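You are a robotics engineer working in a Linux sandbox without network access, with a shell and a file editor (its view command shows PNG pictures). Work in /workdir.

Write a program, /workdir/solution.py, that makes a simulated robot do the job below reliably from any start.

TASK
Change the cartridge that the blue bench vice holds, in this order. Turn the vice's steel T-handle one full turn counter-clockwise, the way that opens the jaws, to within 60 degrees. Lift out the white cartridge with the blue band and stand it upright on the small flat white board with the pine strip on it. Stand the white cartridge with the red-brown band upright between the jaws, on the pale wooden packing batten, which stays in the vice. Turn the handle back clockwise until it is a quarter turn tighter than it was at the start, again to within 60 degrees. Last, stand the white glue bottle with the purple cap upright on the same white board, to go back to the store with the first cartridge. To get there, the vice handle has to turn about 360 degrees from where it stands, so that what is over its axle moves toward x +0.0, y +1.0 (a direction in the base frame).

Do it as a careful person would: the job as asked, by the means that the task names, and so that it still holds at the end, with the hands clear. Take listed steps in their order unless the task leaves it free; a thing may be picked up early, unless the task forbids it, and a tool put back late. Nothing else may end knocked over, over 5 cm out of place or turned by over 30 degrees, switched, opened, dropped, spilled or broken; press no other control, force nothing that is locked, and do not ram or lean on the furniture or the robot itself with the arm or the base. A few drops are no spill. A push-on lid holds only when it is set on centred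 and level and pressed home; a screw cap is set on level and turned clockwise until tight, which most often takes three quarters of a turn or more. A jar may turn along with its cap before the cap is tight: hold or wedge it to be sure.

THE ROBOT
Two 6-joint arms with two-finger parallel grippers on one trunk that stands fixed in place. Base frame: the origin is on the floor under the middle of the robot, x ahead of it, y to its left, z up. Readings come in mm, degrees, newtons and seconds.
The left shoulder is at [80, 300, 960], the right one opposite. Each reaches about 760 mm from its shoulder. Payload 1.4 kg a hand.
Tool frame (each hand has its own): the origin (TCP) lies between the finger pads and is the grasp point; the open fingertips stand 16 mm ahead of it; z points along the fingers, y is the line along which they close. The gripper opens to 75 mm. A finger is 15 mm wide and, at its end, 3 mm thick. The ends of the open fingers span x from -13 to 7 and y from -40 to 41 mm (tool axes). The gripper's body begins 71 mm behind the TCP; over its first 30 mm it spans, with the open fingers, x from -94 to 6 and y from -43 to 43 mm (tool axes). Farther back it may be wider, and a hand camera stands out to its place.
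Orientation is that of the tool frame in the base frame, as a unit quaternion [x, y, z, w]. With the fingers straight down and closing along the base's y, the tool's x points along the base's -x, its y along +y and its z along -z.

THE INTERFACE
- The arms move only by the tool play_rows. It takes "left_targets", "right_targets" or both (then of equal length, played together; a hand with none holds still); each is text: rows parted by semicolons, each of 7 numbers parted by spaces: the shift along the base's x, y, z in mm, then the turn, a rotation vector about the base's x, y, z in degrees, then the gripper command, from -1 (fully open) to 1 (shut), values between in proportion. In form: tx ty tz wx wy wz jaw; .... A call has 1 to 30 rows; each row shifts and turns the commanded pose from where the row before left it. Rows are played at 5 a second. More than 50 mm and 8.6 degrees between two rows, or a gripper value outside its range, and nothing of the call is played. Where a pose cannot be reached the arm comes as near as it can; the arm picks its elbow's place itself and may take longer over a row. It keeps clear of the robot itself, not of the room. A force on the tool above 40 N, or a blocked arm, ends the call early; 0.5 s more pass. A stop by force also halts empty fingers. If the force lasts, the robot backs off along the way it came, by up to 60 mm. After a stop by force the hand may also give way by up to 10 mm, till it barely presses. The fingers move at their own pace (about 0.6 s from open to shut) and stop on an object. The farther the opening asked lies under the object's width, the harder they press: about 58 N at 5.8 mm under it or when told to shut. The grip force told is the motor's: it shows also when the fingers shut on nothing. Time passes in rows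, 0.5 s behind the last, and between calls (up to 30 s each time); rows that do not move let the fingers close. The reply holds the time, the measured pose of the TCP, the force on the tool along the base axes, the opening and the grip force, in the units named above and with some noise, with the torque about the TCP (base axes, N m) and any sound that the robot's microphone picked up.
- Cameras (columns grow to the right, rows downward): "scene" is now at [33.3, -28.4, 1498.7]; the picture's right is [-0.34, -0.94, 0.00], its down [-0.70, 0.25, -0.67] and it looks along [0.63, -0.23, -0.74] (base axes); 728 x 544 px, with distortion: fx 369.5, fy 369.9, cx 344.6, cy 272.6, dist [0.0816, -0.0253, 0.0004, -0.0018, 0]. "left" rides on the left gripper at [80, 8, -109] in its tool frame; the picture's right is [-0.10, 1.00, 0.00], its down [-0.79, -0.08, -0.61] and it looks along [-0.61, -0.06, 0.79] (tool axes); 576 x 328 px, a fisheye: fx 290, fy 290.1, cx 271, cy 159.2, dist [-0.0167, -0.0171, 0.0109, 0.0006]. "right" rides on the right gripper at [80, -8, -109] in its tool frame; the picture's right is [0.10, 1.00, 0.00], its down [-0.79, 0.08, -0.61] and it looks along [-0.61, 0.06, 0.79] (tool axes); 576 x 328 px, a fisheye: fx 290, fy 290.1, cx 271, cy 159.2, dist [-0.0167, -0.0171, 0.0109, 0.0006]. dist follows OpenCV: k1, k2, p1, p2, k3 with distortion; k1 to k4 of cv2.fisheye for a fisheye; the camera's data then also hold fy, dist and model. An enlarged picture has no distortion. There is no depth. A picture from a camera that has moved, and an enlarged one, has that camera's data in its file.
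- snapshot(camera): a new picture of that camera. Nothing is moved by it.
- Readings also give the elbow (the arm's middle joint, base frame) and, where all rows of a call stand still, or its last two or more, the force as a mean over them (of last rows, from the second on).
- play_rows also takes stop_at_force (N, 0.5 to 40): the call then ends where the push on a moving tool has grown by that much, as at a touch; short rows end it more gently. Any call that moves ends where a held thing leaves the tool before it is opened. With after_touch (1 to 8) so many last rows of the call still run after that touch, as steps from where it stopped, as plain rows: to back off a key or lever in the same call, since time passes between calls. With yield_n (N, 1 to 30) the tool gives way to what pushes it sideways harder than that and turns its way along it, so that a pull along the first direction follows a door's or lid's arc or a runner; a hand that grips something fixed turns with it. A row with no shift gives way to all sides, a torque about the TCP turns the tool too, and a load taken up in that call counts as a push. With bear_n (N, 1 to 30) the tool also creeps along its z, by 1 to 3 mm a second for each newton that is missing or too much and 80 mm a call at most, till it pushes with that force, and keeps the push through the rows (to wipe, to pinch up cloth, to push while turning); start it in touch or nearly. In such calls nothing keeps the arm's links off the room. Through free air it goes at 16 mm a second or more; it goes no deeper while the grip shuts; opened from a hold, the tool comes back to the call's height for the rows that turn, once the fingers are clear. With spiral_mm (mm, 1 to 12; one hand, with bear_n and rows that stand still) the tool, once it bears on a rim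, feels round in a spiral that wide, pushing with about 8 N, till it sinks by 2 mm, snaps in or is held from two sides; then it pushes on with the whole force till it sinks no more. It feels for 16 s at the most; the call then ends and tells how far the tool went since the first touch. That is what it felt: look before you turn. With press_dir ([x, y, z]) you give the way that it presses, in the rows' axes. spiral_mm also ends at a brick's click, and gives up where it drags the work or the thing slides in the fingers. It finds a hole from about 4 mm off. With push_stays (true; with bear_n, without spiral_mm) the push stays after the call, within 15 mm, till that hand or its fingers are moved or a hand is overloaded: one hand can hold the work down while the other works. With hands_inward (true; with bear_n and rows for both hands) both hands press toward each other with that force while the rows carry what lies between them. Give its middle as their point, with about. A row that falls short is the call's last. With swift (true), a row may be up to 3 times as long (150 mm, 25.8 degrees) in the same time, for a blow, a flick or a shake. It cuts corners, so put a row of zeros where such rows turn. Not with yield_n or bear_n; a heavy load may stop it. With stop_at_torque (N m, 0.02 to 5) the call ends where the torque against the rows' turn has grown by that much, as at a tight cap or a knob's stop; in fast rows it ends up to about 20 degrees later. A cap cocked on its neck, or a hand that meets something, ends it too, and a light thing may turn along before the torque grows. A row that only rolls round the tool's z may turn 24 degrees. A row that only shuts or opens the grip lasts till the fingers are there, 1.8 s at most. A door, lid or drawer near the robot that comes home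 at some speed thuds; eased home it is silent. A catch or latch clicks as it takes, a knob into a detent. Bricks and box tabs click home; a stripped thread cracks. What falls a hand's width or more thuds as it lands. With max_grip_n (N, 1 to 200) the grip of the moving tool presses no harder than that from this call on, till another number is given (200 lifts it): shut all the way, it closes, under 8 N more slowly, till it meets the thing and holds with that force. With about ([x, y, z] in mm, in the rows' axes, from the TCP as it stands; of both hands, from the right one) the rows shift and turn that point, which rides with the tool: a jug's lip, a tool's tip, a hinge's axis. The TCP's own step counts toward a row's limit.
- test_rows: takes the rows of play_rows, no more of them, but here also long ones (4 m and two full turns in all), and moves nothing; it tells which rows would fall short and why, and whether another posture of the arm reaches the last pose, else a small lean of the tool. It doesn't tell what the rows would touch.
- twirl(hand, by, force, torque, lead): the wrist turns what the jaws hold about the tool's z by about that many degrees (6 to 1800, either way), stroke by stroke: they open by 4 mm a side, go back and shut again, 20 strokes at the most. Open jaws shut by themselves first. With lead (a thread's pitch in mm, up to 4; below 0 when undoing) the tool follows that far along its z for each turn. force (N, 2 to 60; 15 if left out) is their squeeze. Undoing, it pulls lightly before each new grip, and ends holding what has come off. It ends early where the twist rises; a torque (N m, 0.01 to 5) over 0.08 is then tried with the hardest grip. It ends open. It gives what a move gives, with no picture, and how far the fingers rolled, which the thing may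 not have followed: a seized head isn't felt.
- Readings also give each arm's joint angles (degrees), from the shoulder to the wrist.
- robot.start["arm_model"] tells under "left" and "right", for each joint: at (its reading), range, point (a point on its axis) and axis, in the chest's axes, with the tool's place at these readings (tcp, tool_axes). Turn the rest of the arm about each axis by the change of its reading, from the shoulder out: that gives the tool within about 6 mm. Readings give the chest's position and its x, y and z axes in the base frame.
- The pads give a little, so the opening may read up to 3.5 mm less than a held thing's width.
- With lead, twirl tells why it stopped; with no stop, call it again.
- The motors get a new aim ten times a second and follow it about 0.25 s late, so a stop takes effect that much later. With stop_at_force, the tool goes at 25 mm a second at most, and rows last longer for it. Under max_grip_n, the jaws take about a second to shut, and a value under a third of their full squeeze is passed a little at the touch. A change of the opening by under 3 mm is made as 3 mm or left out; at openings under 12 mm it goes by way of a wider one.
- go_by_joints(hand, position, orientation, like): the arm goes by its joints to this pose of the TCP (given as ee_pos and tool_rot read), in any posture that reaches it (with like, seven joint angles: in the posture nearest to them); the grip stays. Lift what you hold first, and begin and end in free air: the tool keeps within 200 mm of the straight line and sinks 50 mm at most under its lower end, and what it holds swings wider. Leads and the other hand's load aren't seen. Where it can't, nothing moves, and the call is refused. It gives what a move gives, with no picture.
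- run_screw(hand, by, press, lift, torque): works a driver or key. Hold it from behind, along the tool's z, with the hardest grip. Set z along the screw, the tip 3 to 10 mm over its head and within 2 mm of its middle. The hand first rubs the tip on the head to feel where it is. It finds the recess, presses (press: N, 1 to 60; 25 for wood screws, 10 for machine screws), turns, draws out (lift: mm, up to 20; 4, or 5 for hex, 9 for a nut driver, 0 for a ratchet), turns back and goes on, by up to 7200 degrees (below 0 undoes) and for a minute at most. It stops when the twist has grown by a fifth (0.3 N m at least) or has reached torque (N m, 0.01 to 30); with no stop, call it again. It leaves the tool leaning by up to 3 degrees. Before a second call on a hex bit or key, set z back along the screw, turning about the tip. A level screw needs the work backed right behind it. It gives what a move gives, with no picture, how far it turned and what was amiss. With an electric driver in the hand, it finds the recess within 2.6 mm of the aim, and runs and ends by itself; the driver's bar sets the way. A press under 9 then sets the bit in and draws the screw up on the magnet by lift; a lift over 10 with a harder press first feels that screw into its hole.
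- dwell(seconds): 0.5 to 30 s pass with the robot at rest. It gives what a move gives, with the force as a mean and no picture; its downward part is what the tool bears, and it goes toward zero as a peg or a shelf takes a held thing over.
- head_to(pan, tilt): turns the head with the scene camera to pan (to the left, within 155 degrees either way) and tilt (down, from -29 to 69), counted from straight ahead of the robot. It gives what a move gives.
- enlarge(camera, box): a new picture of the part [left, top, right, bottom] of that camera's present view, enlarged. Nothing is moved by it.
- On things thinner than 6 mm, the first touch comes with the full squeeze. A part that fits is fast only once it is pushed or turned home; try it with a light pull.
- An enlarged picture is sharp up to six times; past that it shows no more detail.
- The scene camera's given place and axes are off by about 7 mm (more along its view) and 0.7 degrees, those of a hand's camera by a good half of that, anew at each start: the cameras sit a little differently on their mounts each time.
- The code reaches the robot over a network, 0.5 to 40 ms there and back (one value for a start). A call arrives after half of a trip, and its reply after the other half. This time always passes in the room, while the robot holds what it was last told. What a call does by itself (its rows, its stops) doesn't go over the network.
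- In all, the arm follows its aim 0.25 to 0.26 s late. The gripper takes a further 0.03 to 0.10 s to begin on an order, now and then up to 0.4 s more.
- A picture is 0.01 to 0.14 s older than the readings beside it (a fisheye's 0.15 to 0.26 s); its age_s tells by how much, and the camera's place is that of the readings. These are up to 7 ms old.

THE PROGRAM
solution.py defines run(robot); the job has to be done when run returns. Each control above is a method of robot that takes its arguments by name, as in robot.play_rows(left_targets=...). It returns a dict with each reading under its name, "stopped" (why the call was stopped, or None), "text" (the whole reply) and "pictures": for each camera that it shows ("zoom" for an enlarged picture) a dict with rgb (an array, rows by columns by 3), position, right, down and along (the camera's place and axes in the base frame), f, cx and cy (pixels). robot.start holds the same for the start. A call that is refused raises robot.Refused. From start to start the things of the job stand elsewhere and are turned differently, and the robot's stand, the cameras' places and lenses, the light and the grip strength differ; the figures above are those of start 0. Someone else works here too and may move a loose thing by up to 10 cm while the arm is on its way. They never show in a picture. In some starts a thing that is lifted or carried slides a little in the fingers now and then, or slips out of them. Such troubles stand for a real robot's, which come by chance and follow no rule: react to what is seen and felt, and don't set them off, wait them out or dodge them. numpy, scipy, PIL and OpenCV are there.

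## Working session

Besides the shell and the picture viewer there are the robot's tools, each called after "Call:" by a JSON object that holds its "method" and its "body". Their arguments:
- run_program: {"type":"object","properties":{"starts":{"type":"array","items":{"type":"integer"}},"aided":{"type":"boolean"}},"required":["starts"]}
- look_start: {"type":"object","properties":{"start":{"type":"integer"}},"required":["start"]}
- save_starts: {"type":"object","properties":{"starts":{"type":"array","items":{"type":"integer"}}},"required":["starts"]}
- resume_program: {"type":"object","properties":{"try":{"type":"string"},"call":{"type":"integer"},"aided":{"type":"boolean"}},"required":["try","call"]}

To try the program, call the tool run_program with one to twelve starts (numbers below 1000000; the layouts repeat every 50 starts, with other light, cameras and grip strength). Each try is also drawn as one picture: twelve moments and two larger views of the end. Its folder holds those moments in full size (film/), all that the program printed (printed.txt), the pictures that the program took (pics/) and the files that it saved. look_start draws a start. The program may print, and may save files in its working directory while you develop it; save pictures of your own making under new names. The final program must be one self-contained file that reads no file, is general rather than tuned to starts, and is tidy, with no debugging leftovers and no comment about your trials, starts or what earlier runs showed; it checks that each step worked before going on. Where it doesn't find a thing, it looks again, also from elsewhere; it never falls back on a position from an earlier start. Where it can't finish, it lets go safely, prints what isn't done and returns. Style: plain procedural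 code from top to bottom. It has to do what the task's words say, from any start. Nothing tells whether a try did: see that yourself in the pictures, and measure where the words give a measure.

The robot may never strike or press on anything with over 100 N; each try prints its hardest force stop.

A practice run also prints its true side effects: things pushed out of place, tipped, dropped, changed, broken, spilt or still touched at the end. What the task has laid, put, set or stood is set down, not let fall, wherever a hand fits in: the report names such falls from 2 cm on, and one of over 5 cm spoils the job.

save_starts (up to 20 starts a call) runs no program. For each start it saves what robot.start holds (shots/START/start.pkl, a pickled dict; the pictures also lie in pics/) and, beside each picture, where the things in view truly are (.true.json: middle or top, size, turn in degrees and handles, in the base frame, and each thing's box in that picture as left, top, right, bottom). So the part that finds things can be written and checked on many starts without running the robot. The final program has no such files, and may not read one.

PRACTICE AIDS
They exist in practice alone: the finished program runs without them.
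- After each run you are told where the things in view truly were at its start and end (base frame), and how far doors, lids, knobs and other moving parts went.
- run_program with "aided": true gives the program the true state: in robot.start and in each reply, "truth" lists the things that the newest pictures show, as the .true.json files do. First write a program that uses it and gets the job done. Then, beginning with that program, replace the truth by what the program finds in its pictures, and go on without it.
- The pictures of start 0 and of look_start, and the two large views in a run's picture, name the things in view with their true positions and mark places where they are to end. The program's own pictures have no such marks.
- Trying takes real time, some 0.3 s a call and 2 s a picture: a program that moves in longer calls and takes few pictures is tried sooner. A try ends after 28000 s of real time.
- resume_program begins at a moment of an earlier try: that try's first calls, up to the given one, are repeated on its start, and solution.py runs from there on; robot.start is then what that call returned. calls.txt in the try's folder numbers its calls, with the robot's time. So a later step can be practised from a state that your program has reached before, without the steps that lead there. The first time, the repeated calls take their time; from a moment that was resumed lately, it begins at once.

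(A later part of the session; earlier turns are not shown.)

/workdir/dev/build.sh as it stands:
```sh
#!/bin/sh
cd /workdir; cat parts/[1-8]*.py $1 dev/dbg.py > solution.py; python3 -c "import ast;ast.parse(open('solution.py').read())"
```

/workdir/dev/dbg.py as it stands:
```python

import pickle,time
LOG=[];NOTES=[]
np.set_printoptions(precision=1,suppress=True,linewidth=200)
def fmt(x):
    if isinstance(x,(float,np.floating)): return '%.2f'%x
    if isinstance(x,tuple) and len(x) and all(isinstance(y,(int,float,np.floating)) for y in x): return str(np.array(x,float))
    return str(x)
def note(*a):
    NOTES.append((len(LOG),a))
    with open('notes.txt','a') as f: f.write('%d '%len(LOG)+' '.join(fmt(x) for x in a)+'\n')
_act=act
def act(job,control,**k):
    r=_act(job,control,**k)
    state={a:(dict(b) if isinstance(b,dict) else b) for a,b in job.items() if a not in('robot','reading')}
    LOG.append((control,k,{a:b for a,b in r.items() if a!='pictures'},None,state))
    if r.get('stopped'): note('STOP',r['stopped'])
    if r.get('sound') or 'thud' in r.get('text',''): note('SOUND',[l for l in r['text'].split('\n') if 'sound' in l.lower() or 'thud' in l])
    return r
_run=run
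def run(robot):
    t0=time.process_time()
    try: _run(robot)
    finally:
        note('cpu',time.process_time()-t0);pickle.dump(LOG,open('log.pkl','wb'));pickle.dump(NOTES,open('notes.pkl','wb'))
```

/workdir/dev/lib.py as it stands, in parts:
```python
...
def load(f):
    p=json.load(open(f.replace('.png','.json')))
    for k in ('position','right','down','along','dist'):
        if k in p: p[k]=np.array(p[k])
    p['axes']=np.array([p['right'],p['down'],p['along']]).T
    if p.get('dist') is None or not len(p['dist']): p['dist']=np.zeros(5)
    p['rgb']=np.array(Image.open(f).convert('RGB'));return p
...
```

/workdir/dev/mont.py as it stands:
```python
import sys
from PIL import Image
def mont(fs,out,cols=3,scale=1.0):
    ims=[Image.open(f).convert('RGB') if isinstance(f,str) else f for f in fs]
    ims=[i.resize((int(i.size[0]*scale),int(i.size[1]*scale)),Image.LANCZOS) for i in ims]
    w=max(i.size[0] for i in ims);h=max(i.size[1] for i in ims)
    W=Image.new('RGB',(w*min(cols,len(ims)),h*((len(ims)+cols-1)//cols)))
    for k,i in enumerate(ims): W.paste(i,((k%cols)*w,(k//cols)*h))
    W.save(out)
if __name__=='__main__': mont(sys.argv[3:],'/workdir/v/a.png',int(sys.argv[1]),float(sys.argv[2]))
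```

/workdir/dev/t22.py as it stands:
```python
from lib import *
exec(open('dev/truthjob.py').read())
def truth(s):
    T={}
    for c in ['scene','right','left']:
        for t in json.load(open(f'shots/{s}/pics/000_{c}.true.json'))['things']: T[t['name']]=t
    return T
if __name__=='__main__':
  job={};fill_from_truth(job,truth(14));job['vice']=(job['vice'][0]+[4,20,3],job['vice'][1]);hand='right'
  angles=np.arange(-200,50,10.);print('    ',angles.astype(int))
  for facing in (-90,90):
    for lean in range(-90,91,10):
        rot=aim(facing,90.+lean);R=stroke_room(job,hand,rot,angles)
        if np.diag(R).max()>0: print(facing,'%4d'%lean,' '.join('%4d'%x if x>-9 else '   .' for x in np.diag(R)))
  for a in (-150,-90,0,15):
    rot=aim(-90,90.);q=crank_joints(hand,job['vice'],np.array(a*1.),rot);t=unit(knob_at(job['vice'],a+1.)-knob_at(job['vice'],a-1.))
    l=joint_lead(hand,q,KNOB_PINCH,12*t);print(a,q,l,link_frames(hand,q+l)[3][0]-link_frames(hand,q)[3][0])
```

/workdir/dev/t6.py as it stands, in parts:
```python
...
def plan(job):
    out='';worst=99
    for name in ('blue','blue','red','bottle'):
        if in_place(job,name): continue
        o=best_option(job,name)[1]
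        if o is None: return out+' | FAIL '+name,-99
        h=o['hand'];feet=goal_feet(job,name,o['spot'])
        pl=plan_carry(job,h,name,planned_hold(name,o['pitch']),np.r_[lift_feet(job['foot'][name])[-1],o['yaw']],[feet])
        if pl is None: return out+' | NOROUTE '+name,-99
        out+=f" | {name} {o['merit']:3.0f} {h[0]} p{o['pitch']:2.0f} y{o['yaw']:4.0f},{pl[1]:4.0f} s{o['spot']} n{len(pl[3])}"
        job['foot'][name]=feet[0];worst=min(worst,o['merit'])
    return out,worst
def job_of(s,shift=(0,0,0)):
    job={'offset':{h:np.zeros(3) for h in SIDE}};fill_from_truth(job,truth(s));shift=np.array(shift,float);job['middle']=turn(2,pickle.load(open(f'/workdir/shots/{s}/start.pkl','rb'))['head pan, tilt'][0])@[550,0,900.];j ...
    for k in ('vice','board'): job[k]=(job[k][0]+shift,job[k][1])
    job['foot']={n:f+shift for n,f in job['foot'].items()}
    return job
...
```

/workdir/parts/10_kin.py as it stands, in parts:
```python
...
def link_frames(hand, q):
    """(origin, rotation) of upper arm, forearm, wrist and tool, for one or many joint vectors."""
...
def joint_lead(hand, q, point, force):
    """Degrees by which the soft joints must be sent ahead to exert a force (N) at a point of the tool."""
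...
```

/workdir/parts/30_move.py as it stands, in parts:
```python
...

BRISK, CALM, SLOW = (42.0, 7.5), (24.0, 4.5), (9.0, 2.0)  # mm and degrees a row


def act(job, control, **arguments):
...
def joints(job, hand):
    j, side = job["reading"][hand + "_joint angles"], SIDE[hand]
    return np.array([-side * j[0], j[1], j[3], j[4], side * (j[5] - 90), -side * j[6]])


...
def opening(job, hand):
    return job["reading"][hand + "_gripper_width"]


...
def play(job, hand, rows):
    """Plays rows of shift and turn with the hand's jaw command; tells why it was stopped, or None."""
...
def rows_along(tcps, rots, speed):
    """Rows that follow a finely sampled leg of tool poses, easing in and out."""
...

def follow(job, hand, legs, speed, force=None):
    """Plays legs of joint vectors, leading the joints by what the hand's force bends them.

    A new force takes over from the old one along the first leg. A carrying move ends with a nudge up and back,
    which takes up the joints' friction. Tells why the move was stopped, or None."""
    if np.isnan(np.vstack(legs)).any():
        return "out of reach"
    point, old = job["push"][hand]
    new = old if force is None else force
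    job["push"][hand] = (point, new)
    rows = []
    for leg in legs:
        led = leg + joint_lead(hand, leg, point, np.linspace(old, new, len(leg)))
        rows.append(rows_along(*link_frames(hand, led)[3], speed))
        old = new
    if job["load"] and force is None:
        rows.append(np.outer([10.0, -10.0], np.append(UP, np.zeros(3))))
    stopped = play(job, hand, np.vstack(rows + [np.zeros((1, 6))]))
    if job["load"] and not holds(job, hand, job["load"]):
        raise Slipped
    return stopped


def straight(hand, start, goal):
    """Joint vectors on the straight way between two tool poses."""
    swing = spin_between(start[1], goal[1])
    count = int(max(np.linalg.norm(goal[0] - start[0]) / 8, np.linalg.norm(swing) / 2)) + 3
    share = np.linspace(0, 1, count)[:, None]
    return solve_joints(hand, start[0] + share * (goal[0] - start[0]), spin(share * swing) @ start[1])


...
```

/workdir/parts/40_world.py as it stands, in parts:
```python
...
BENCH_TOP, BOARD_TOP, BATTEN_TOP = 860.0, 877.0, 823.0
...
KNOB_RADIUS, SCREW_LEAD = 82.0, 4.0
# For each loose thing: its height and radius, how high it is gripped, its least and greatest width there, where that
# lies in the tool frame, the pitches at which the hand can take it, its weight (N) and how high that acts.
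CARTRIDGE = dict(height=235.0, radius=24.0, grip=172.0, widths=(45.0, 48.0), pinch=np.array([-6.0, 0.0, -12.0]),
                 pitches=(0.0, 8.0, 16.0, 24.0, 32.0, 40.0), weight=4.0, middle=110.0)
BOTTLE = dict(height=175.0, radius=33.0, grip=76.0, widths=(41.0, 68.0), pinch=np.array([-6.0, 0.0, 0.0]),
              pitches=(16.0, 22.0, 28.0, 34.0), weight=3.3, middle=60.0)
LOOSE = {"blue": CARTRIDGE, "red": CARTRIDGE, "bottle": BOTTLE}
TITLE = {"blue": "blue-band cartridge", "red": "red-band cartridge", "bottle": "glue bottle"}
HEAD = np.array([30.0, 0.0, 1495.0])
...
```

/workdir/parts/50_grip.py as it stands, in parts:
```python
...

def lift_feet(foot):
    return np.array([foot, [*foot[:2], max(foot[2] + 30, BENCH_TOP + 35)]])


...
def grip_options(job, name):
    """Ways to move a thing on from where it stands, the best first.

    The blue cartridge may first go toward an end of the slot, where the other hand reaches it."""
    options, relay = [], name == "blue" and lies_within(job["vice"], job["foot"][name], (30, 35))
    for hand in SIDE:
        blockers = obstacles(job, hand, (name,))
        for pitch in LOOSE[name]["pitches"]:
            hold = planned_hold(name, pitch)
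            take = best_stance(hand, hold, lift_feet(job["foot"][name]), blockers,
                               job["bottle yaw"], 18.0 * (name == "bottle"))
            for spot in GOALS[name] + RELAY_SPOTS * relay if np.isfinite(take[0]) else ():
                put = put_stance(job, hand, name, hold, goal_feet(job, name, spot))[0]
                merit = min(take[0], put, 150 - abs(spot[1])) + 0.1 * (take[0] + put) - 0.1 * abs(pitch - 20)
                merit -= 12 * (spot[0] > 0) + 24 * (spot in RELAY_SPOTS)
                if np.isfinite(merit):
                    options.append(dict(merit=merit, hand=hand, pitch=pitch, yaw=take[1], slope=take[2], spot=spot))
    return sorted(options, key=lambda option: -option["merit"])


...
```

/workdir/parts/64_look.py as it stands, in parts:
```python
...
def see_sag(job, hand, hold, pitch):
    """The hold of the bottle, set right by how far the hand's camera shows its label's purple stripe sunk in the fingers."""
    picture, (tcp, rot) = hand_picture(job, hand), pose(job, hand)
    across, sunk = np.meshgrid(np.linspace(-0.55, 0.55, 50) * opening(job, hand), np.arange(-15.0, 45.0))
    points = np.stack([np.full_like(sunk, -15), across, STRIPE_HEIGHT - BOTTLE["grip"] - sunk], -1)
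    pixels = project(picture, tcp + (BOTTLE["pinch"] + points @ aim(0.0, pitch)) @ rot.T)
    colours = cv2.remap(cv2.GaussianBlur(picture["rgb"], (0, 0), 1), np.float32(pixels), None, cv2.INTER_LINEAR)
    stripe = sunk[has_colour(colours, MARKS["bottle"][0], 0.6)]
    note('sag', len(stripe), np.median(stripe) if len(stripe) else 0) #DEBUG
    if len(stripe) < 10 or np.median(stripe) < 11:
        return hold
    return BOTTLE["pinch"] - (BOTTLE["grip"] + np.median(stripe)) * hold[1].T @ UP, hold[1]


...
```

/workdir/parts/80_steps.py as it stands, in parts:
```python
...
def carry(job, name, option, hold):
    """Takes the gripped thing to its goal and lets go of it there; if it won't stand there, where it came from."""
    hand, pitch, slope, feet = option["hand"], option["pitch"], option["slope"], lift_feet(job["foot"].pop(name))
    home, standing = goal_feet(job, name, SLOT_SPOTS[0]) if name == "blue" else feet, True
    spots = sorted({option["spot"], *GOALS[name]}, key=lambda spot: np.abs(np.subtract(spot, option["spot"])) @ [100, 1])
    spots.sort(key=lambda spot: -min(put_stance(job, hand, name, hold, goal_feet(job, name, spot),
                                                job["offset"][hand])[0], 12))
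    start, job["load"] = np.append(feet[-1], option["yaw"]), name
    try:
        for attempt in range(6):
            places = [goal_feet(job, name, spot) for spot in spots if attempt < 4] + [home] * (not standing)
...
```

```bash
cd /workdir && cat > solution.py <<'E'
import numpy as np
from scipy.spatial.transform import Rotation as R
np.set_printoptions(precision=1,suppress=True,linewidth=200)
H='right'
def run(robot):
    S={'r':robot.start}
    P=lambda:np.array(S['r'][H+'_ee_pos']); Q=lambda:R.from_quat(S['r']['right_tool_rot'])
    def go(tag,rows,**k):
        rows=np.array(rows,float).reshape(-1,6); a=P(); t=S['r']['time_s']
        try: S['r']=robot.play_rows(**{H+'_targets':'; '.join(' '.join('%.3f'%x for x in (*w,1)) for w in rows)},**k)
        except robot.Refused as e:
            print(tag,'refused',str(e)[:100]); return None
        F=np.array(S['r'][H+'_ft_force'])
        if tag: print(tag,P()-a,'F%.1f'%np.linalg.norm(F),'t%.1f'%(S['r']['time_s']-t),(S['r']['stopped'] or '')[:70])
        return S['r']['stopped']
    up=np.array([0,0,1.,0.13,-0.082,0]);z=np.array([0,0,1.,0,0,0]); O=np.zeros(6)
    q0=Q(); go('lift',[up*11]*5+[z*12]*7+[z*6,z*3,z*2,z*2,z*1,z,O]); p0=P()
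    def again():
        for _ in range(2):
            d=np.r_[p0-P(),(q0*Q().inv()).as_rotvec(degrees=True)]
            go('',[d/8]*8+[z*3,z*3,z*2,z*2,z*1,z,O])
    for name,k in (('plain',{}),('force',dict(stop_at_force=40)),('swift',dict(swift=True)),('torque',dict(stop_at_torque=5)),('yield',dict(yield_n=30)),('grip',dict(max_grip_n=200))):
        for n in range(2):
            go(name,[z*-3]*3+[O],**k)
            again()
    for n in range(2):
        a=P()
        try:
            q=(R.from_rotvec([7.1,-4.5,0],degrees=True)*q0).as_quat()
            S['r']=robot.go_by_joints(hand=H,position=(p0+[0,0,45-10*n]).tolist(),orientation=q.tolist(),like=S['r']['right_joint angles'])
            print('joints',P()-a,S['r']['stopped'],S['r']['text'][:150])
        except robot.Refused as e: print('refused',e)
E
```

```text
(no output)
```

Call:
{"method": "resume_program", "body": {"try": "034_start40", "call": 159}}

```text
start 40: the program ran to its end; ended at 391 s after 39 calls; force stops 0; side effects: adhesive is still touched; picture: runs/047_start40/film.png
truly, at the start (base frame, mm): vice handle middle [538.0, -183.0, 777.0], turned to 720.0 degrees (shut 0.0, open 4900.0); silicone cartridge middle [637.0, -55.0, 940.0], turned 45.0 degrees; cleated board middle [725.0, 151.0, 868.0], turned 135.0 degrees; adhesive cartridge middle [440.0, 259.0, 977.0], turned 42.0 degrees; pale batten middle [652.0, -70.0, 808.0], turned 45.0 degrees; glue bottle middle [575.0, 293.0, 947.0], turned 30.0 degrees; vice jaw middle [623.0, -98.0, 813.0], slid to 6.0 (shut -2.0, open 55.0); pine cleat middle [725.0, 151.0, 886.0], turned 135.0 degrees
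truly, at the end (base frame, mm): vice handle middle [536.0, -186.0, 777.0], turned to 363.9 degrees (shut 0.0, open 4900.0); silicone cartridge middle [681.0, 108.0, 995.0], turned 82.0 degrees; cleated board middle [725.0, 151.0, 868.0], turned 135.0 degrees; adhesive cartridge middle [444.0, 269.0, 1034.0], turned 43.0 degrees; pale batten middle [652.0, -70.0, 808.0], turned 45.0 degrees; glue bottle middle [575.0, 293.0, 947.0], turned 30.0 degrees; front right carcass screw middle [756.0, 444.0, 1023.0], slid to 0.0 (shut -1.0, open 23.0); pine cleat middle [725.0, 151.0, 886.0], turned 135.0 degrees; back right carcass screw middle [883.0, 317.0, 1023.0], slid to 0.0 (shut -1.0, open 23.0)
truly, parts that move: vice handle turns from 0 (shut) to 4900 (open) degrees: 720 at the start, 363.9 to 720 on the way, 363.9 at the end; vice jaw slides from -2 (shut) to 55 (open) mm: 6 at the start, 6 to 6 on the way, 6 at the end; left cleat screw slides from -1 (shut) to 27 (open) mm: 26 at the start, 26 to 26 on the way, 26 at the end; back right carcass screw slides from -1 (shut) to 23 (open) mm: 0 at the start, 0 to 0 on the way, 0 at the end; front right carcass screw slides from -1 (shut) to 23 (open) mm: 0 at the start, 0 to 0 on the way, 0 at the end
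lift [ 3.   4.  97.6] F12.4 t4.3 
plain [ -1.   -0.4 -57.3] F1.9 t1.9 stopped in row 4 (right hand): the arm was blocked; the commanded pose
plain [  0.4   2.  -73.7] F2.3 t1.8 stopped in row 4 (right hand): the arm was blocked; the commanded pose
force [  0.4   2.2 -76.4] F3.3 t1.8 stopped in row 4 (right hand): the arm was blocked; the commanded pose
force [  0.4   1.6 -67. ] F2.1 t1.9 stopped in row 4 (right hand): the arm was blocked; the commanded pose
swift [  0.3   1.9 -73.6] F1.4 t1.8 stopped in row 4 (right hand): the arm was blocked; the commanded pose
swift [  0.6   2.1 -71.8] F2.4 t1.8 stopped in row 4 (right hand): the arm was blocked; the commanded pose
torque [  0.    2.  -76.3] F2.8 t1.9 stopped in row 4 (right hand): the arm was blocked; the commanded pose
torque [  0.2   1.7 -74.2] F1.9 t1.8 stopped in row 4 (right hand): the arm was blocked; the commanded pose
yield [ -0.1   1.3 -66.3] F1.8 t1.8 stopped in row 4 (right hand): the arm was blocked; the commanded pose
yield [ -0.1   2.1 -74.7] F1.7 t1.8 stopped in row 4 (right hand): the arm was blocked; the commanded pose
grip [  0.1   2.2 -74.6] F2.9 t1.8 stopped in row 4 (right hand): the arm was blocked; the commanded pose
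grip [  0.1   1.4 -72.6] F1.2 t1.8 stopped in row 4 (right hand): the arm was blocked; the commanded pose
joints [ 6.4  8.9 -8.8] None time_s: 390.2
left_ee_pos: [-78.3, 718.1, 1238.9]
left_tool_rot: [0.701, -0.497, -0.412, -0.303]
left_ft_force: [-0.5, 0.3, 1.1]
left_ft_torque: [0.0,
joints [-0.9 -1.3 -4.7] None time_s: 391.0
left_ee_pos: [-78.2, 718.1, 1238.9]
left_tool_rot: [0.701, -0.497, -0.412, -0.303]
left_ft_force: [-0.3, -0.8, 0.9]
left_ft_torque: [-0.
```

```bash
cd /workdir && cat dev/lib.py; cat > dev/t25.py <<'E'
import sys;sys.path.insert(0,'dev')
from lib import *
import glob,os
out=[]
for d in sorted(glob.glob('runs/0[23][0-9]_start*')):
    if not os.path.exists(d+'/log.pkl'): continue
    L=pickle.load(open(d+'/log.pkl','rb'));cur={}
    for i,e in enumerate(L):
        c,k,r=e[:3]
        if c!='play_rows' or len(e)<5 or not e[4].get('load'): continue
        h=list(k)[0].split('_')[0];st=e[4]
        q=joints({'reading':r},h);p,f=st['push'][h]
        if f[2]<3: continue
        lead=link_frames(h,q+joint_lead(h,q,p,f))[3][0]-link_frames(h,q)[3][0]
        cur.setdefault((st['load'],h),[]).append((lead[2],st['offset'][h][2],'blocked' in (r.get('stopped') or ''),np.linalg.norm(r[h+'_ft_force']),i+1))
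    for key,v in cur.items():
        v=np.array(v);out.append((d[5:],key,v))
for d,key,v in sorted(out,key=lambda o:-(o[2][:,0]+o[2][:,1]).max())[:45]:
    b=v[v[:,2]>0]
    print(d,key,'lead %.0f-%.0f'%(v[:,0].min(),v[:,0].max()),'off %.0f..%.0f'%(v[:,1].min(),v[:,1].max()),'sum %.0f'%(v[:,0]+v[:,1]).max(),'n',len(v),'Fmin %.1f'%v[:,3].min(),'B',len(b),b[:3,[0,1,4]].round().tolist())
print([ (d,key,v[v[:,2]>0][:,[0,1,4]].round().tolist()[:2]) for d,key,v in out if v[:,2].any()])
print(np.percentile([v[:,0].max() for _,_,v in out],[10,25,50,75,90]),len(out))
E
python3 dev/t25.py
```

```text
import sys,json,pickle,glob,os
from PIL import Image
sys.path.insert(0,'/workdir/dev')
from mont import mont
for f in sorted(glob.glob('/workdir/parts/[1-8]*.py')): exec(compile(open(f).read(),f,'exec'))
np.set_printoptions(precision=1,suppress=True,linewidth=180)
def load(f):
    p=json.load(open(f.replace('.png','.json')))
    for k in ('position','right','down','along','dist'):
        if k in p: p[k]=np.array(p[k])
    p['axes']=np.array([p['right'],p['down'],p['along']]).T
    if p.get('dist') is None or not len(p['dist']): p['dist']=np.zeros(5)
    p['rgb']=np.array(Image.open(f).convert('RGB'));return p
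def up(rgb,s): return cv2.resize(rgb,None,fx=s,fy=s,interpolation=cv2.INTER_CUBIC)
def jac(hand,q):
    T,R=link_frames(hand,q)[3];J=np.zeros((6,6))
    for i in range(6):
        d=np.zeros(6);d[i]=0.01;T2,R2=link_frames(hand,q+d)[3]
        J[:3,i]=(T2-T)/np.radians(.01)/1000;J[3:,i]=spin_between(R,R2)/.01
    return J

def overlay(pic,model,scenery=(),s=2,n=500):
    im=up(pic['rgb'],s);w,nr,ex=outline(pic,model,list(scenery),n)
    px=(project(pic,w@np.vstack([m[0] for m in model]))+.5)*s-.5
    for p,e in zip(px,ex): cv2.circle(im,tuple(np.round(p*8).astype(int)),7,(255,255,0) if e.any() else (0,255,255),-1,cv2.LINE_AA,3)
    return im
def text(im,t):
    cv2.putText(im,t,(4,18),0,.55,(0,0,0),3);cv2.putText(im,t,(4,18),0,.55,(255,255,255),1);return Image.fromarray(im)
def note(*a): print(*a)
034_start40 ('red', 'right') lead 48-55 off 34..36 sum 92 n 60 Fmin 0.6 B 38 [[53.0, 36.0, 161.0], [53.0, 36.0, 162.0], [53.0, 36.0, 164.0]]
024_start65 ('blue', 'left') lead 54-58 off 24..30 sum 88 n 18 Fmin 1.3 B 1 [[54.0, 24.0, 137.0]]
034_start41 ('blue', 'left') lead 40-56 off 26..26 sum 82 n 13 Fmin 1.7 B 1 [[55.0, 26.0, 144.0]]
024_start73 ('blue', 'right') lead 50-60 off 15..22 sum 80 n 18 Fmin 1.3 B 1 [[50.0, 22.0, 100.0]]
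032_start81 ('red', 'right') lead 53-58 off 17..19 sum 78 n 13 Fmin 1.1 B 0 []
032_start81 ('blue', 'left') lead 56-57 off 20..20 sum 77 n 7 Fmin 2.0 B 0 []
027_start102 ('red', 'right') lead 50-56 off 21..21 sum 77 n 14 Fmin 1.6 B 0 []
034_start41 ('red', 'left') lead 28-56 off 10..23 sum 76 n 211 Fmin 0.6 B 20 [[46.0, 21.0, 249.0], [47.0, 21.0, 252.0], [53.0, 21.0, 277.0]]
027_start121 ('red', 'right') lead 50-58 off 8..12 sum 71 n 13 Fmin 1.2 B 0 []
024_start13 ('blue', 'left') lead 50-56 off 14..17 sum 70 n 9 Fmin 0.8 B 0 []
024_start13 ('red', 'left') lead 41-56 off 13..13 sum 69 n 11 Fmin 1.9 B 0 []
032_start81 ('blue', 'right') lead 53-57 off 12..12 sum 69 n 13 Fmin 1.4 B 0 []
024_start25 ('red', 'right') lead 48-54 off 15..16 sum 69 n 18 Fmin 1.4 B 0 []
032_start80 ('blue', 'left') lead 39-55 off 14..14 sum 69 n 8 Fmin 1.1 B 0 []
024_start65 ('red', 'right') lead 50-57 off 8..11 sum 67 n 12 Fmin 1.6 B 0 []
027_start102 ('blue', 'right') lead 48-51 off 16..17 sum 67 n 14 Fmin 1.2 B 0 []
027_start116 ('blue', 'left') lead 56-57 off 6..9 sum 65 n 8 Fmin 1.8 B 0 []
026_start67 ('blue', 'right') lead 41-51 off 13..15 sum 65 n 6 Fmin 2.0 B 0 []
026_start61 ('blue', 'left') lead 45-50 off 15..15 sum 65 n 9 Fmin 1.8 B 0 []
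024_start69 ('blue', 'left') lead 55-57 off 5..9 sum 65 n 12 Fmin 2.1 B 0 []
027_start119 ('blue', 'left') lead 54-56 off 4..9 sum 64 n 12 Fmin 0.5 B 0 []
024_start73 ('red', 'left') lead 29-58 off -2..4 sum 62 n 35 Fmin 1.3 B 0 []
024_start69 ('red', 'left') lead 41-56 off 1..5 sum 61 n 11 Fmin 1.7 B 0 []
027_start119 ('red', 'left') lead 41-57 off 2..4 sum 61 n 11 Fmin 2.6 B 0 []
034_start40 ('blue', 'left') lead 48-55 off 4..4 sum 60 n 9 Fmin 1.1 B 0 []
027_start116 ('red', 'left') lead 27-57 off 3..3 sum 59 n 10 Fmin 1.8 B 0 []
027_start121 ('blue', 'right') lead 49-54 off 4..8 sum 59 n 13 Fmin 1.2 B 0 []
024_start27 ('blue', 'right') lead 40-50 off 5..9 sum 58 n 10 Fmin 0.6 B 0 []
027_start67 ('blue', 'right') lead 37-46 off 10..12 sum 58 n 6 Fmin 1.2 B 0 []
024_start25 ('blue', 'left') lead 48-56 off 3..3 sum 58 n 10 Fmin 1.5 B 0 []
034_start46 ('bottle', 'left') lead 25-39 off 11..19 sum 58 n 13 Fmin 1.3 B 0 []
027_start117 ('blue', 'right') lead 36-49 off 7..9 sum 58 n 10 Fmin 0.9 B 0 []
026_start53 ('blue', 'left') lead 51-55 off 3..5 sum 58 n 8 Fmin 2.1 B 0 []
032_start127 ('blue', 'right') lead 39-50 off 5..7 sum 57 n 7 Fmin 2.2 B 0 []
024_start65 ('blue', 'right') lead 48-51 off 4..7 sum 57 n 13 Fmin 1.8 B 0 []
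034_start46 ('red', 'left') lead 26-51 off 6..7 sum 57 n 17 Fmin 1.3 B 0 []
024_start0 ('blue', 'right') lead 37-44 off 13..14 sum 57 n 7 Fmin 1.4 B 0 []
027_start102 ('blue', 'left') lead 51-56 off -0..0 sum 56 n 7 Fmin 1.7 B 0 []
026_start53 ('red', 'left') lead 31-57 off -1..2 sum 56 n 13 Fmin 1.5 B 0 []
034_start46 ('blue', 'right') lead 38-46 off 2..10 sum 56 n 12 Fmin 1.4 B 0 []
032_start87 ('red', 'right') lead 34-44 off 11..16 sum 56 n 17 Fmin 1.4 B 0 []
024_start0 ('bottle', 'right') lead 22-34 off 11..21 sum 55 n 11 Fmin 0.7 B 0 []
027_start121 ('blue', 'left') lead 54-57 off -5..-2 sum 54 n 7 Fmin 1.9 B 0 []
032_start87 ('blue', 'right') lead 35-39 off 10..15 sum 54 n 11 Fmin 0.8 B 0 []
024_start0 ('red', 'right') lead 29-40 off 13..15 sum 54 n 10 Fmin 1.7 B 0 []
[('024_start65', ('blue', 'left'), [[54.0, 24.0, 137.0]]), ('024_start73', ('blue', 'right'), [[50.0, 22.0, 100.0]]), ('034_start40', ('red', 'right'), [[53.0, 36.0, 161.0], [53.0, 36.0, 162.0]]), ('034_start41', ('blue', 'left'), [[55.0, 26.0, 144.0]]), ('034_start41', ('red', 'left'), [[46.0, 21.0, 249.0], [47.0, 21.0, 252.0]])]
[27.7 33.  39.9 53.2 56.6] 123
```

```bash
cd /workdir && ls shots | sort -n | tr '\n' ' '; cp -r parts dev/parts_v2; python3 - <<'E'
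import re
def sub(f,a,b):
    s=open(f).read(); assert s.count(a)==1,(f,a,s.count(a)); open(f,'w').write(s.replace(a,b))
f='parts/30_move.py'
sub(f,'''BRISK, CALM, SLOW = (42.0, 7.5), (24.0, 4.5), (9.0, 2.0)  # mm and degrees a row
''','''BRISK, CALM, SLOW = (42.0, 7.5), (24.0, 4.5), (9.0, 2.0)  # mm and degrees a row
NUDGE, FROM_BELOW = (10, -10), (-14, -14, 8, 6, 4, 3, 3, 2, 1, 1)  # mm upward, row by row
''')
s=open(f).read()
a=s.index('def follow(');b=s.index('def straight(')
s=s[:a]+'''def led_poses(hand, leg, point, first, last):
    """The tool poses to send for a leg of joint vectors, while the hand's force changes from a first to a last one."""
    return link_frames(hand, leg + joint_lead(hand, leg, point, np.linspace(first, last, len(leg))))[3]


def closing_rows(job, hand, q):
    """Rows that take up the joints' friction at the end of a carrying move.

    An arm that hangs far under its command counts as blocked unless it comes to rest from below."""
    point, force = job["push"][hand]
    lag = led_poses(hand, np.array([q]), point, force, force)[0][0] - link_frames(hand, q)[3][0] + job["offset"][hand]
    return np.outer(FROM_BELOW if lag[2] > 62 else NUDGE, np.append(UP, np.zeros(3)))


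def follow(job, hand, legs, speed, force=None):
    """Plays legs of joint vectors, leading the joints by what the hand's force bends them.

    A new force takes over from the old one along the first leg. A stop takes the lead away, so under a load it is
    then put back. Tells why the move was stopped, or None."""
    if np.isnan(np.vstack(legs)).any():
        return "out of reach"
    point, old = job["push"][hand]
    new = old if force is None else force
    job["push"][hand] = (point, new)
    rows = [rows_along(*led_poses(hand, leg, point, new if number else old, new), speed) for number, leg in enumerate(legs)]
    if job["load"] and force is None:
        rows.append(closing_rows(job, hand, legs[-1][-1]))
    stopped = play(job, hand, np.vstack(rows + [np.zeros((1, 6))]))
    if job["load"] and opening(job, hand) < LOOSE[job["load"]]["least"]:
        raise Slipped
    if job["load"] and stopped:
        play(job, hand, rows_along(*led_poses(hand, np.array([joints(job, hand)] * 6), point, np.zeros(3), new), SLOW))
    return stopped


'''+s[b:]
open(f,'w').write(s)
f='parts/40_world.py'
s=open(f).read()
a=s.index('# For each loose thing');b=s.index('LOOSE = ')
s=s[:a]+'''# For each loose thing: its height and radius, how high it is gripped, its least and greatest width there, where that
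# lies in the tool frame, the least opening at which it still hangs firmly after a slide, how high it is lifted,
# the pitches at which the hand can take it, its weight (N) and how high that acts.
CARTRIDGE = dict(height=235.0, radius=24.0, grip=172.0, widths=(45.0, 48.0), pinch=np.array([-6.0, 0.0, -12.0]),
                 least=39.0, lift=35.0, pitches=(0.0, 8.0, 16.0, 24.0, 32.0, 40.0), weight=4.0, middle=110.0)
BOTTLE = dict(height=175.0, radius=33.0, grip=80.0, widths=(41.0, 68.0), pinch=np.array([-6.0, 0.0, 4.0]),
              least=19.0, lift=60.0, pitches=(16.0, 22.0, 28.0), weight=3.3, middle=60.0)
'''+s[b:]
open(f,'w').write(s)
f='parts/50_grip.py'
sub(f,'''def lift_feet(foot):
    return np.array([foot, [*foot[:2], max(foot[2] + 30, BENCH_TOP + 35)]])''','''def lift_feet(name, foot):
    return np.array([foot, [*foot[:2], max(foot[2] + 30, BENCH_TOP + LOOSE[name]["lift"])]])''')
sub(f,'lift_feet(job["foot"][name])','lift_feet(name, job["foot"][name])')
sub('parts/80_steps.py','lift_feet(job["foot"].pop(name))','lift_feet(name, job["foot"].pop(name))')
sub('parts/64_look.py','np.arange(-15.0, 45.0)','np.arange(-15.0, 55.0)')
sub('dev/t6.py',"lift_feet(job['foot'][name])","lift_feet(name,job['foot'][name])")
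E
grep -n "lift_feet" dev/t7.py; cat dev/t7.py
```

```text
0 1 2 3 4 5 6 7 8 9 10 11 12 13 14 15 16 17 18 19 20 21 22 23 24 25 26 27 28 29 30 31 32 33 34 35 36 37 38 39 10:        pl=plan_carry(job,h,name,hold,np.r_[lift_feet(job['foot'][name])[-1],o['yaw']],[feet])
11:        a=reserve(np.array([solve_joints(h,*holding_pose(hold,f,o['yaw'])) for f in lift_feet(job['foot'][name])]))
from t6 import *
def reserve(q):
    b=np.radians(q[...,2]-13.76);f=np.linalg.norm(FOREARM)
    return UPPER_ARM+f-np.sqrt(UPPER_ARM**2+f*f+2*UPPER_ARM*f*np.cos(b))
for s in eval(sys.argv[1]):
    job=job_of(s);out=''
    for name in ('blue','blue','red','bottle'):
        if in_place(job,name): continue
        o=best_option(job,name)[1];h=o['hand'];feet=goal_feet(job,name,o['spot']);hold=planned_hold(name,o['pitch'])
        pl=plan_carry(job,h,name,hold,np.r_[lift_feet(job['foot'][name])[-1],o['yaw']],[feet])
        a=reserve(np.array([solve_joints(h,*holding_pose(hold,f,o['yaw'])) for f in lift_feet(job['foot'][name])]))
        b=reserve(np.array([solve_joints(h,*holding_pose(hold,f,pl[1])) for f in feet]))
        out+=f" | {name} {o['merit']:3.0f} {h[0]} p{o['pitch']:2.0f} {o['spot']} take {a[0]:3.0f},{a[1]:3.0f} put {b[0]:3.0f},{b.min():3.0f}"
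        job['foot'][name]=feet[0]
    print(s,out,flush=True)
```

Call:
{"method": "save_starts", "body": {"starts": [40,41,42,43,44,45,46,47,48,49]}}

```text
shots/40: start.pkl, pics/000_scene.true.json, pics/000_right.true.json, pics/000_left.true.json
shots/41: start.pkl, pics/000_scene.true.json, pics/000_right.true.json, pics/000_left.true.json
shots/42: start.pkl, pics/000_scene.true.json, pics/000_right.true.json, pics/000_left.true.json
shots/43: start.pkl, pics/000_scene.true.json, pics/000_right.true.json, pics/000_left.true.json
shots/44: start.pkl, pics/000_scene.true.json, pics/000_right.true.json, pics/000_left.true.json
shots/45: start.pkl, pics/000_scene.true.json, pics/000_right.true.json, pics/000_left.true.json
shots/46: start.pkl, pics/000_scene.true.json, pics/000_right.true.json, pics/000_left.true.json
shots/47: start.pkl, pics/000_scene.true.json, pics/000_right.true.json, pics/000_left.true.json
shots/48: start.pkl, pics/000_scene.true.json, pics/000_right.true.json, pics/000_left.true.json
shots/49: start.pkl, pics/000_scene.true.json, pics/000_right.true.json, pics/000_left.true.json
```

```bash
cd /workdir && sed -i "s/lift_feet(job/lift_feet(name,job/g" dev/t7.py && (python3 dev/t6.py "range(25)" "[(0,0)]" > v/p1.txt 2>&1 &) ; python3 dev/t6.py "range(25,50)" "[(0,0)]" > v/p2.txt 2>&1; sleep 20; cat v/p1.txt v/p2.txt | sed 's/  */ /g' | awk -F'|' '{split($1,a," "); printf "%s %s|",a[1],a[length(a)-2]; for(i=2;i<NF;i++){split($i,b," "); printf " %s %s %s %s%s,",b[1],b[2],b[3],b[4],(b[4]=="p"?b[5]:"")}; print $NF}'
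```

```text
0 0| blue 52 r p24, red 23 r p32, bottle 36 r p28 y 63, -34 s(-1, 105) n1 9.1
1 0| blue 53 r p24, red 45 r p24, bottle 34 r p28 y 61, -19 s(-1, 120) n1 11.0
2 45| blue 26 r p16, blue 46 l p0, red 47 r p8, bottle 31 l p28 y 58, -30 s(-1, 55) n1 8.8
3 45| blue 47 l p8, red 46 l p8, bottle 36 l p28 y 22, -34 s(-1, 105) n1 4.6
4 45| blue 44 l p16, red 48 r p16, bottle 39 l p28 y 60, -31 s(-1, 105) n1 6.0
5 0| blue 53 r p24, red 51 r p24, bottle 30 r p28 y 34, -20 s(-1, 120) n1 8.7
6 0| blue 49 r p16, red 48 l p16, bottle 35 r p22 y 54, 21 s(-1, 55) n1 8.1
7 0| blue 53 r p32, red 48 r p24, bottle 31 r p28 y -58, -73 s(-1, 105) n1 8.9
8 0| blue 52 r p24, red 37 r p16, bottle 26 r p28 y 15, -66 s(-1, 105) n1 12.1
9 0| blue 50 r p24, red 28 r p40, bottle 42 r p28 y -31, 8 s(-1, 105) n1 13.6
10 0| blue 50 r p24, red 48 r p24, bottle 41 r p28 y 2, 8 s(-1, 105) n1 12.2
11 45| blue 50 l p16, red 46 l p16, bottle 45 l p28 y -3, -30 s(-1, 105) n1 9.0
12 0| blue 51 r p24, red 50 r p24, bottle 36 r p28 y -7, -46 s(-1, 105) n1 8.3
13 45| blue 40 l p8, red 45 l p8, bottle 36 l p28 y 35, -36 s(-1, 105) n1 3.6
14 0| blue 50 r p24, red 30 r p40, bottle 43 r p28 y -31, 0 s(-1, 105) n1 13.7
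15 45| blue 26 r p16, blue 44 l p0, red 43 r p8, bottle 34 l p28 y 46, -35 s(-1, 120) n1 10.7
16 45| blue 40 l p8, red 45 l p8, bottle 26 l p28 y -38, -30 s(-1, 55) n1 3.9
17 0| blue 51 r p24, red 49 l p16, bottle 20 l p22 y -8, -20 s(-1, 120) n1 3.9
18 0| blue 53 r p24, red 52 r p24, bottle 7 r p22 y 17, -5 s(-1, 120) n1 8.3
19 45| blue 39 l p8, red 45 l p8, bottle 34 l p28 y -27, -35 s(-1, 120) n1 4.4
20 0| blue 52 r p40, red 51 r p24, bottle 18 r p28 y 16, -59 s(-1, 105) n1 10.2
21 45| blue 26 r p16, blue 37 l p0, red 41 r p0, bottle 32 l p22 y 44, -30 s(-1, 120) n1 10.0
22 0| blue 50 r p24, red 46 r p24, bottle 37 r p28 y -55, -1 s(-1, 105) n1 21.0
23 45| blue 26 r p16, blue 43 l p0, red 27 r p8, bottle 37 l p22 y 16, -5 s(-1, 120) n1 23.1
24 0| blue 50 r p24, red 32 r p24, bottle 43 r p28 y 5, 2 s(-1, 105) n1 14.1
25 45| blue 39 l p8, red 47 r p8, bottle 35 l p28 y -47, -32 s(-1, 120) n1 5.5
26 0| blue 52 r p24, red 18 r p24, bottle 36 r p28 y 56, -48 s(-1, 105) n1 10.3
27 0| blue 49 r p16, red 47 l p16, bottle 38 l p28 y -5, -20 s(-1, 105) n1 4.0
28 0| blue 50 r p24, red 24 r p8, bottle 42 r p28 y 4, 9 s(-1, 105) n1 12.9
29 0| blue 49 r p16, red 51 r p24, bottle 33 r p28 y -50, -6 s(-1, 105) n1 14.8
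30 45| blue 44 l p8, red 51 r p16, bottle 38 l p28 y 8, -33 s(-1, 105) n1 4.3
31 45| blue 17 r p0, blue 40 l p0, red 39 r p0, bottle 43 l p28 y 42, -32 s(-1, 105) n1 8.5
32 0| blue 49 r p16, red 50 r p24, bottle 34 r p28 y -32, -6 s(-1, 105) n1 14.1
33 0| blue 52 r p32, red 47 r p24, bottle 18 r p28 y 9, -65 s(-1, 105) n1 8.8
34 0| blue 49 r p16, red 52 r p24, bottle 40 r p28 y -10, 1 s(-1, 105) n1 14.7
35 0| blue 51 r p24, red 48 r p24, bottle 39 r p28 y -41, -54 s(-1, 105) n1 9.5
36 0| blue 51 r p24, red 47 r p24, bottle 43 r p28 y 51, 1 s(-1, 105) n1 13.3
37 0| blue 52 r p40, red 51 r p24, bottle 35 r p28 y -23, -59 s(-1, 105) n1 9.6
38 90| blue 51 l p24, red 44 l p32, bottle 42 l p28 y 96, 15 s(-1, 105) n1 8.6
39 45| blue 40 l p8, red 37 l p8, bottle 35 l p28 y -9, -36 s(-1, 120) n1 5.4
40 45| blue 47 l p8, red 47 r p8, bottle 36 l p28 y 29, -35 s(-1, 105) n1 5.1
41 45| blue 40 l p8, red 45 l p8, bottle 35 l p28 y 49, -36 s(-1, 105) n1 4.4
42 0| blue 52 r p40, red 51 r p24, bottle 35 r p28 y -23, -58 s(-1, 105) n1 9.5
43 0| blue 51 r p24, red 45 r p24, bottle 43 r p28 y -34, 5 s(-1, 105) n1 13.1
44 45| blue 26 r p16, blue 46 l p0, red 6 r p0, bottle 21 l p28 y 57, -36 s(-1, 55) n2 7.2
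45 45| blue 47 l p8, red 46 l p8, bottle 35 l p28 y -38, -35 s(-1, 55) n1 4.2
46 0| blue 51 r p24, red 27 l p8, bottle 40 l p22 y -49, -19 s(-1, 105) n1 6.6
47 0| blue 52 r p24, red 51 r p24, bottle 24 r p28 y -59, -63 s(-1, 105) n1 8.9
48 45| blue 26 r p16, blue 46 l p0, red 42 r p0, bottle 36 l p28 y -28, -36 s(-1, 105) n1 8.7
49 0| blue 49 r p16, red 51 r p24, bottle 20 r p28 y 37, -6 s(-1, 105) n1 17.2
```

```bash
cd /workdir && cat > dev/t26.py <<'E'
from t6 import *
for s in (8,16,17,18,20,33,44,47,49):
    out=''
    for g,pz,ps,lf in ((76,0,(16,22,28,34),35),(80,4,(16,22,28),60),(80,4,(16,22,28),35),(82,5,(16,22,28,33),60)):
        BOTTLE.update(grip=float(g),pinch=np.array([-6.,0,pz]),pitches=ps,lift=lf)
        r=plan(job_of(s))[0].split('|')[-1]; out+=' |'+r[7:]
    print(s,out,flush=True)
E
timeout 570 python3 dev/t26.py
```

```text
8  |  26 r p34 y  15, -64 s(-1, 120) n1 |  26 r p28 y  15, -66 s(-1, 105) n1 |  26 r p28 y  15, -66 s(-1, 105) n1 |  27 r p33 y  15, -64 s(-1, 120) n1
16  |  34 l p34 y -38, -26 s(-1, 120) n1 |  26 l p28 y -38, -30 s(-1, 55) n1 |  26 l p28 y -38, -30 s(-1, 55) n2 |  35 l p33 y -38, -26 s(-1, 120) n1
17  |  22 l p28 y -15, -28 s(-1, 120) n1 |  20 l p22 y  -8, -20 s(-1, 120) n1 |  29 l p28 y  -8, -28 s(-1, 120) n1 |  22 l p22 y  -8, -28 s(-1, 120) n1
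18  |   7 r p28 y  17, -20 s(-1, 120) n1 |   7 r p22 y  17,  -5 s(-1, 120) n1 |  15 r p28 y   9, -20 s(-1, 120) n1 |   9 r p22 y   9,  -5 s(-1, 120) n1
20  |  25 r p34 y  16, -58 s(-1, 120) n1 |  18 r p28 y  16, -59 s(-1, 105) n1 |  18 r p28 y  16, -59 s(-1, 105) n1 |  26 r p33 y  16, -58 s(-1, 120) n1
33  |  27 r p34 y -58, -63 s(-1, 120) n1 |  18 r p28 y   9, -65 s(-1, 105) n1 |  20 r p28 y -58, -65 s(-1, 105) n1 |  26 r p33 y -51, -63 s(-1, 120) n1
44  |  27 l p34 y  57, -36 s(-1, 55) n2 |  21 l p28 y  57, -36 s(-1, 55) n2 |  21 l p28 y  57, -36 s(-1, 55) n2 |  29 l p33 y  57, -32 s(-1, 120) n1
47  |  31 r p34 y -59, -61 s(-1, 120) n2 |  24 r p28 y -59, -63 s(-1, 105) n1 |  24 r p28 y -59, -63 s(-1, 105) n2 |  32 r p33 y -59, -61 s(-1, 120) n1
49  |  27 r p34 y  37,  -6 s(-1, 105) n1 |  20 r p28 y  37,  -6 s(-1, 105) n1 |  20 r p28 y  37,  -6 s(-1, 105) n1 |  32 r p33 y  67,  -6 s(-1, 105) n1
```

```bash
cd /workdir && python3 - <<'E'
def sub(f,a,b):
    s=open(f).read(); assert s.count(a)==1,(f,a,s.count(a)); open(f,'w').write(s.replace(a,b))
f='parts/40_world.py'
sub(f,'grip=80.0, widths=(41.0, 68.0), pinch=np.array([-6.0, 0.0, 4.0])','grip=82.0, widths=(41.0, 68.0), pinch=np.array([-6.0, 0.0, 5.0])')
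sub(f,'lift=60.0, pitches=(16.0, 22.0, 28.0)','lift=50.0, pitches=(16.0, 22.0, 27.0, 32.0)')
E
sh dev/build.sh
```

```text
(no output)
```

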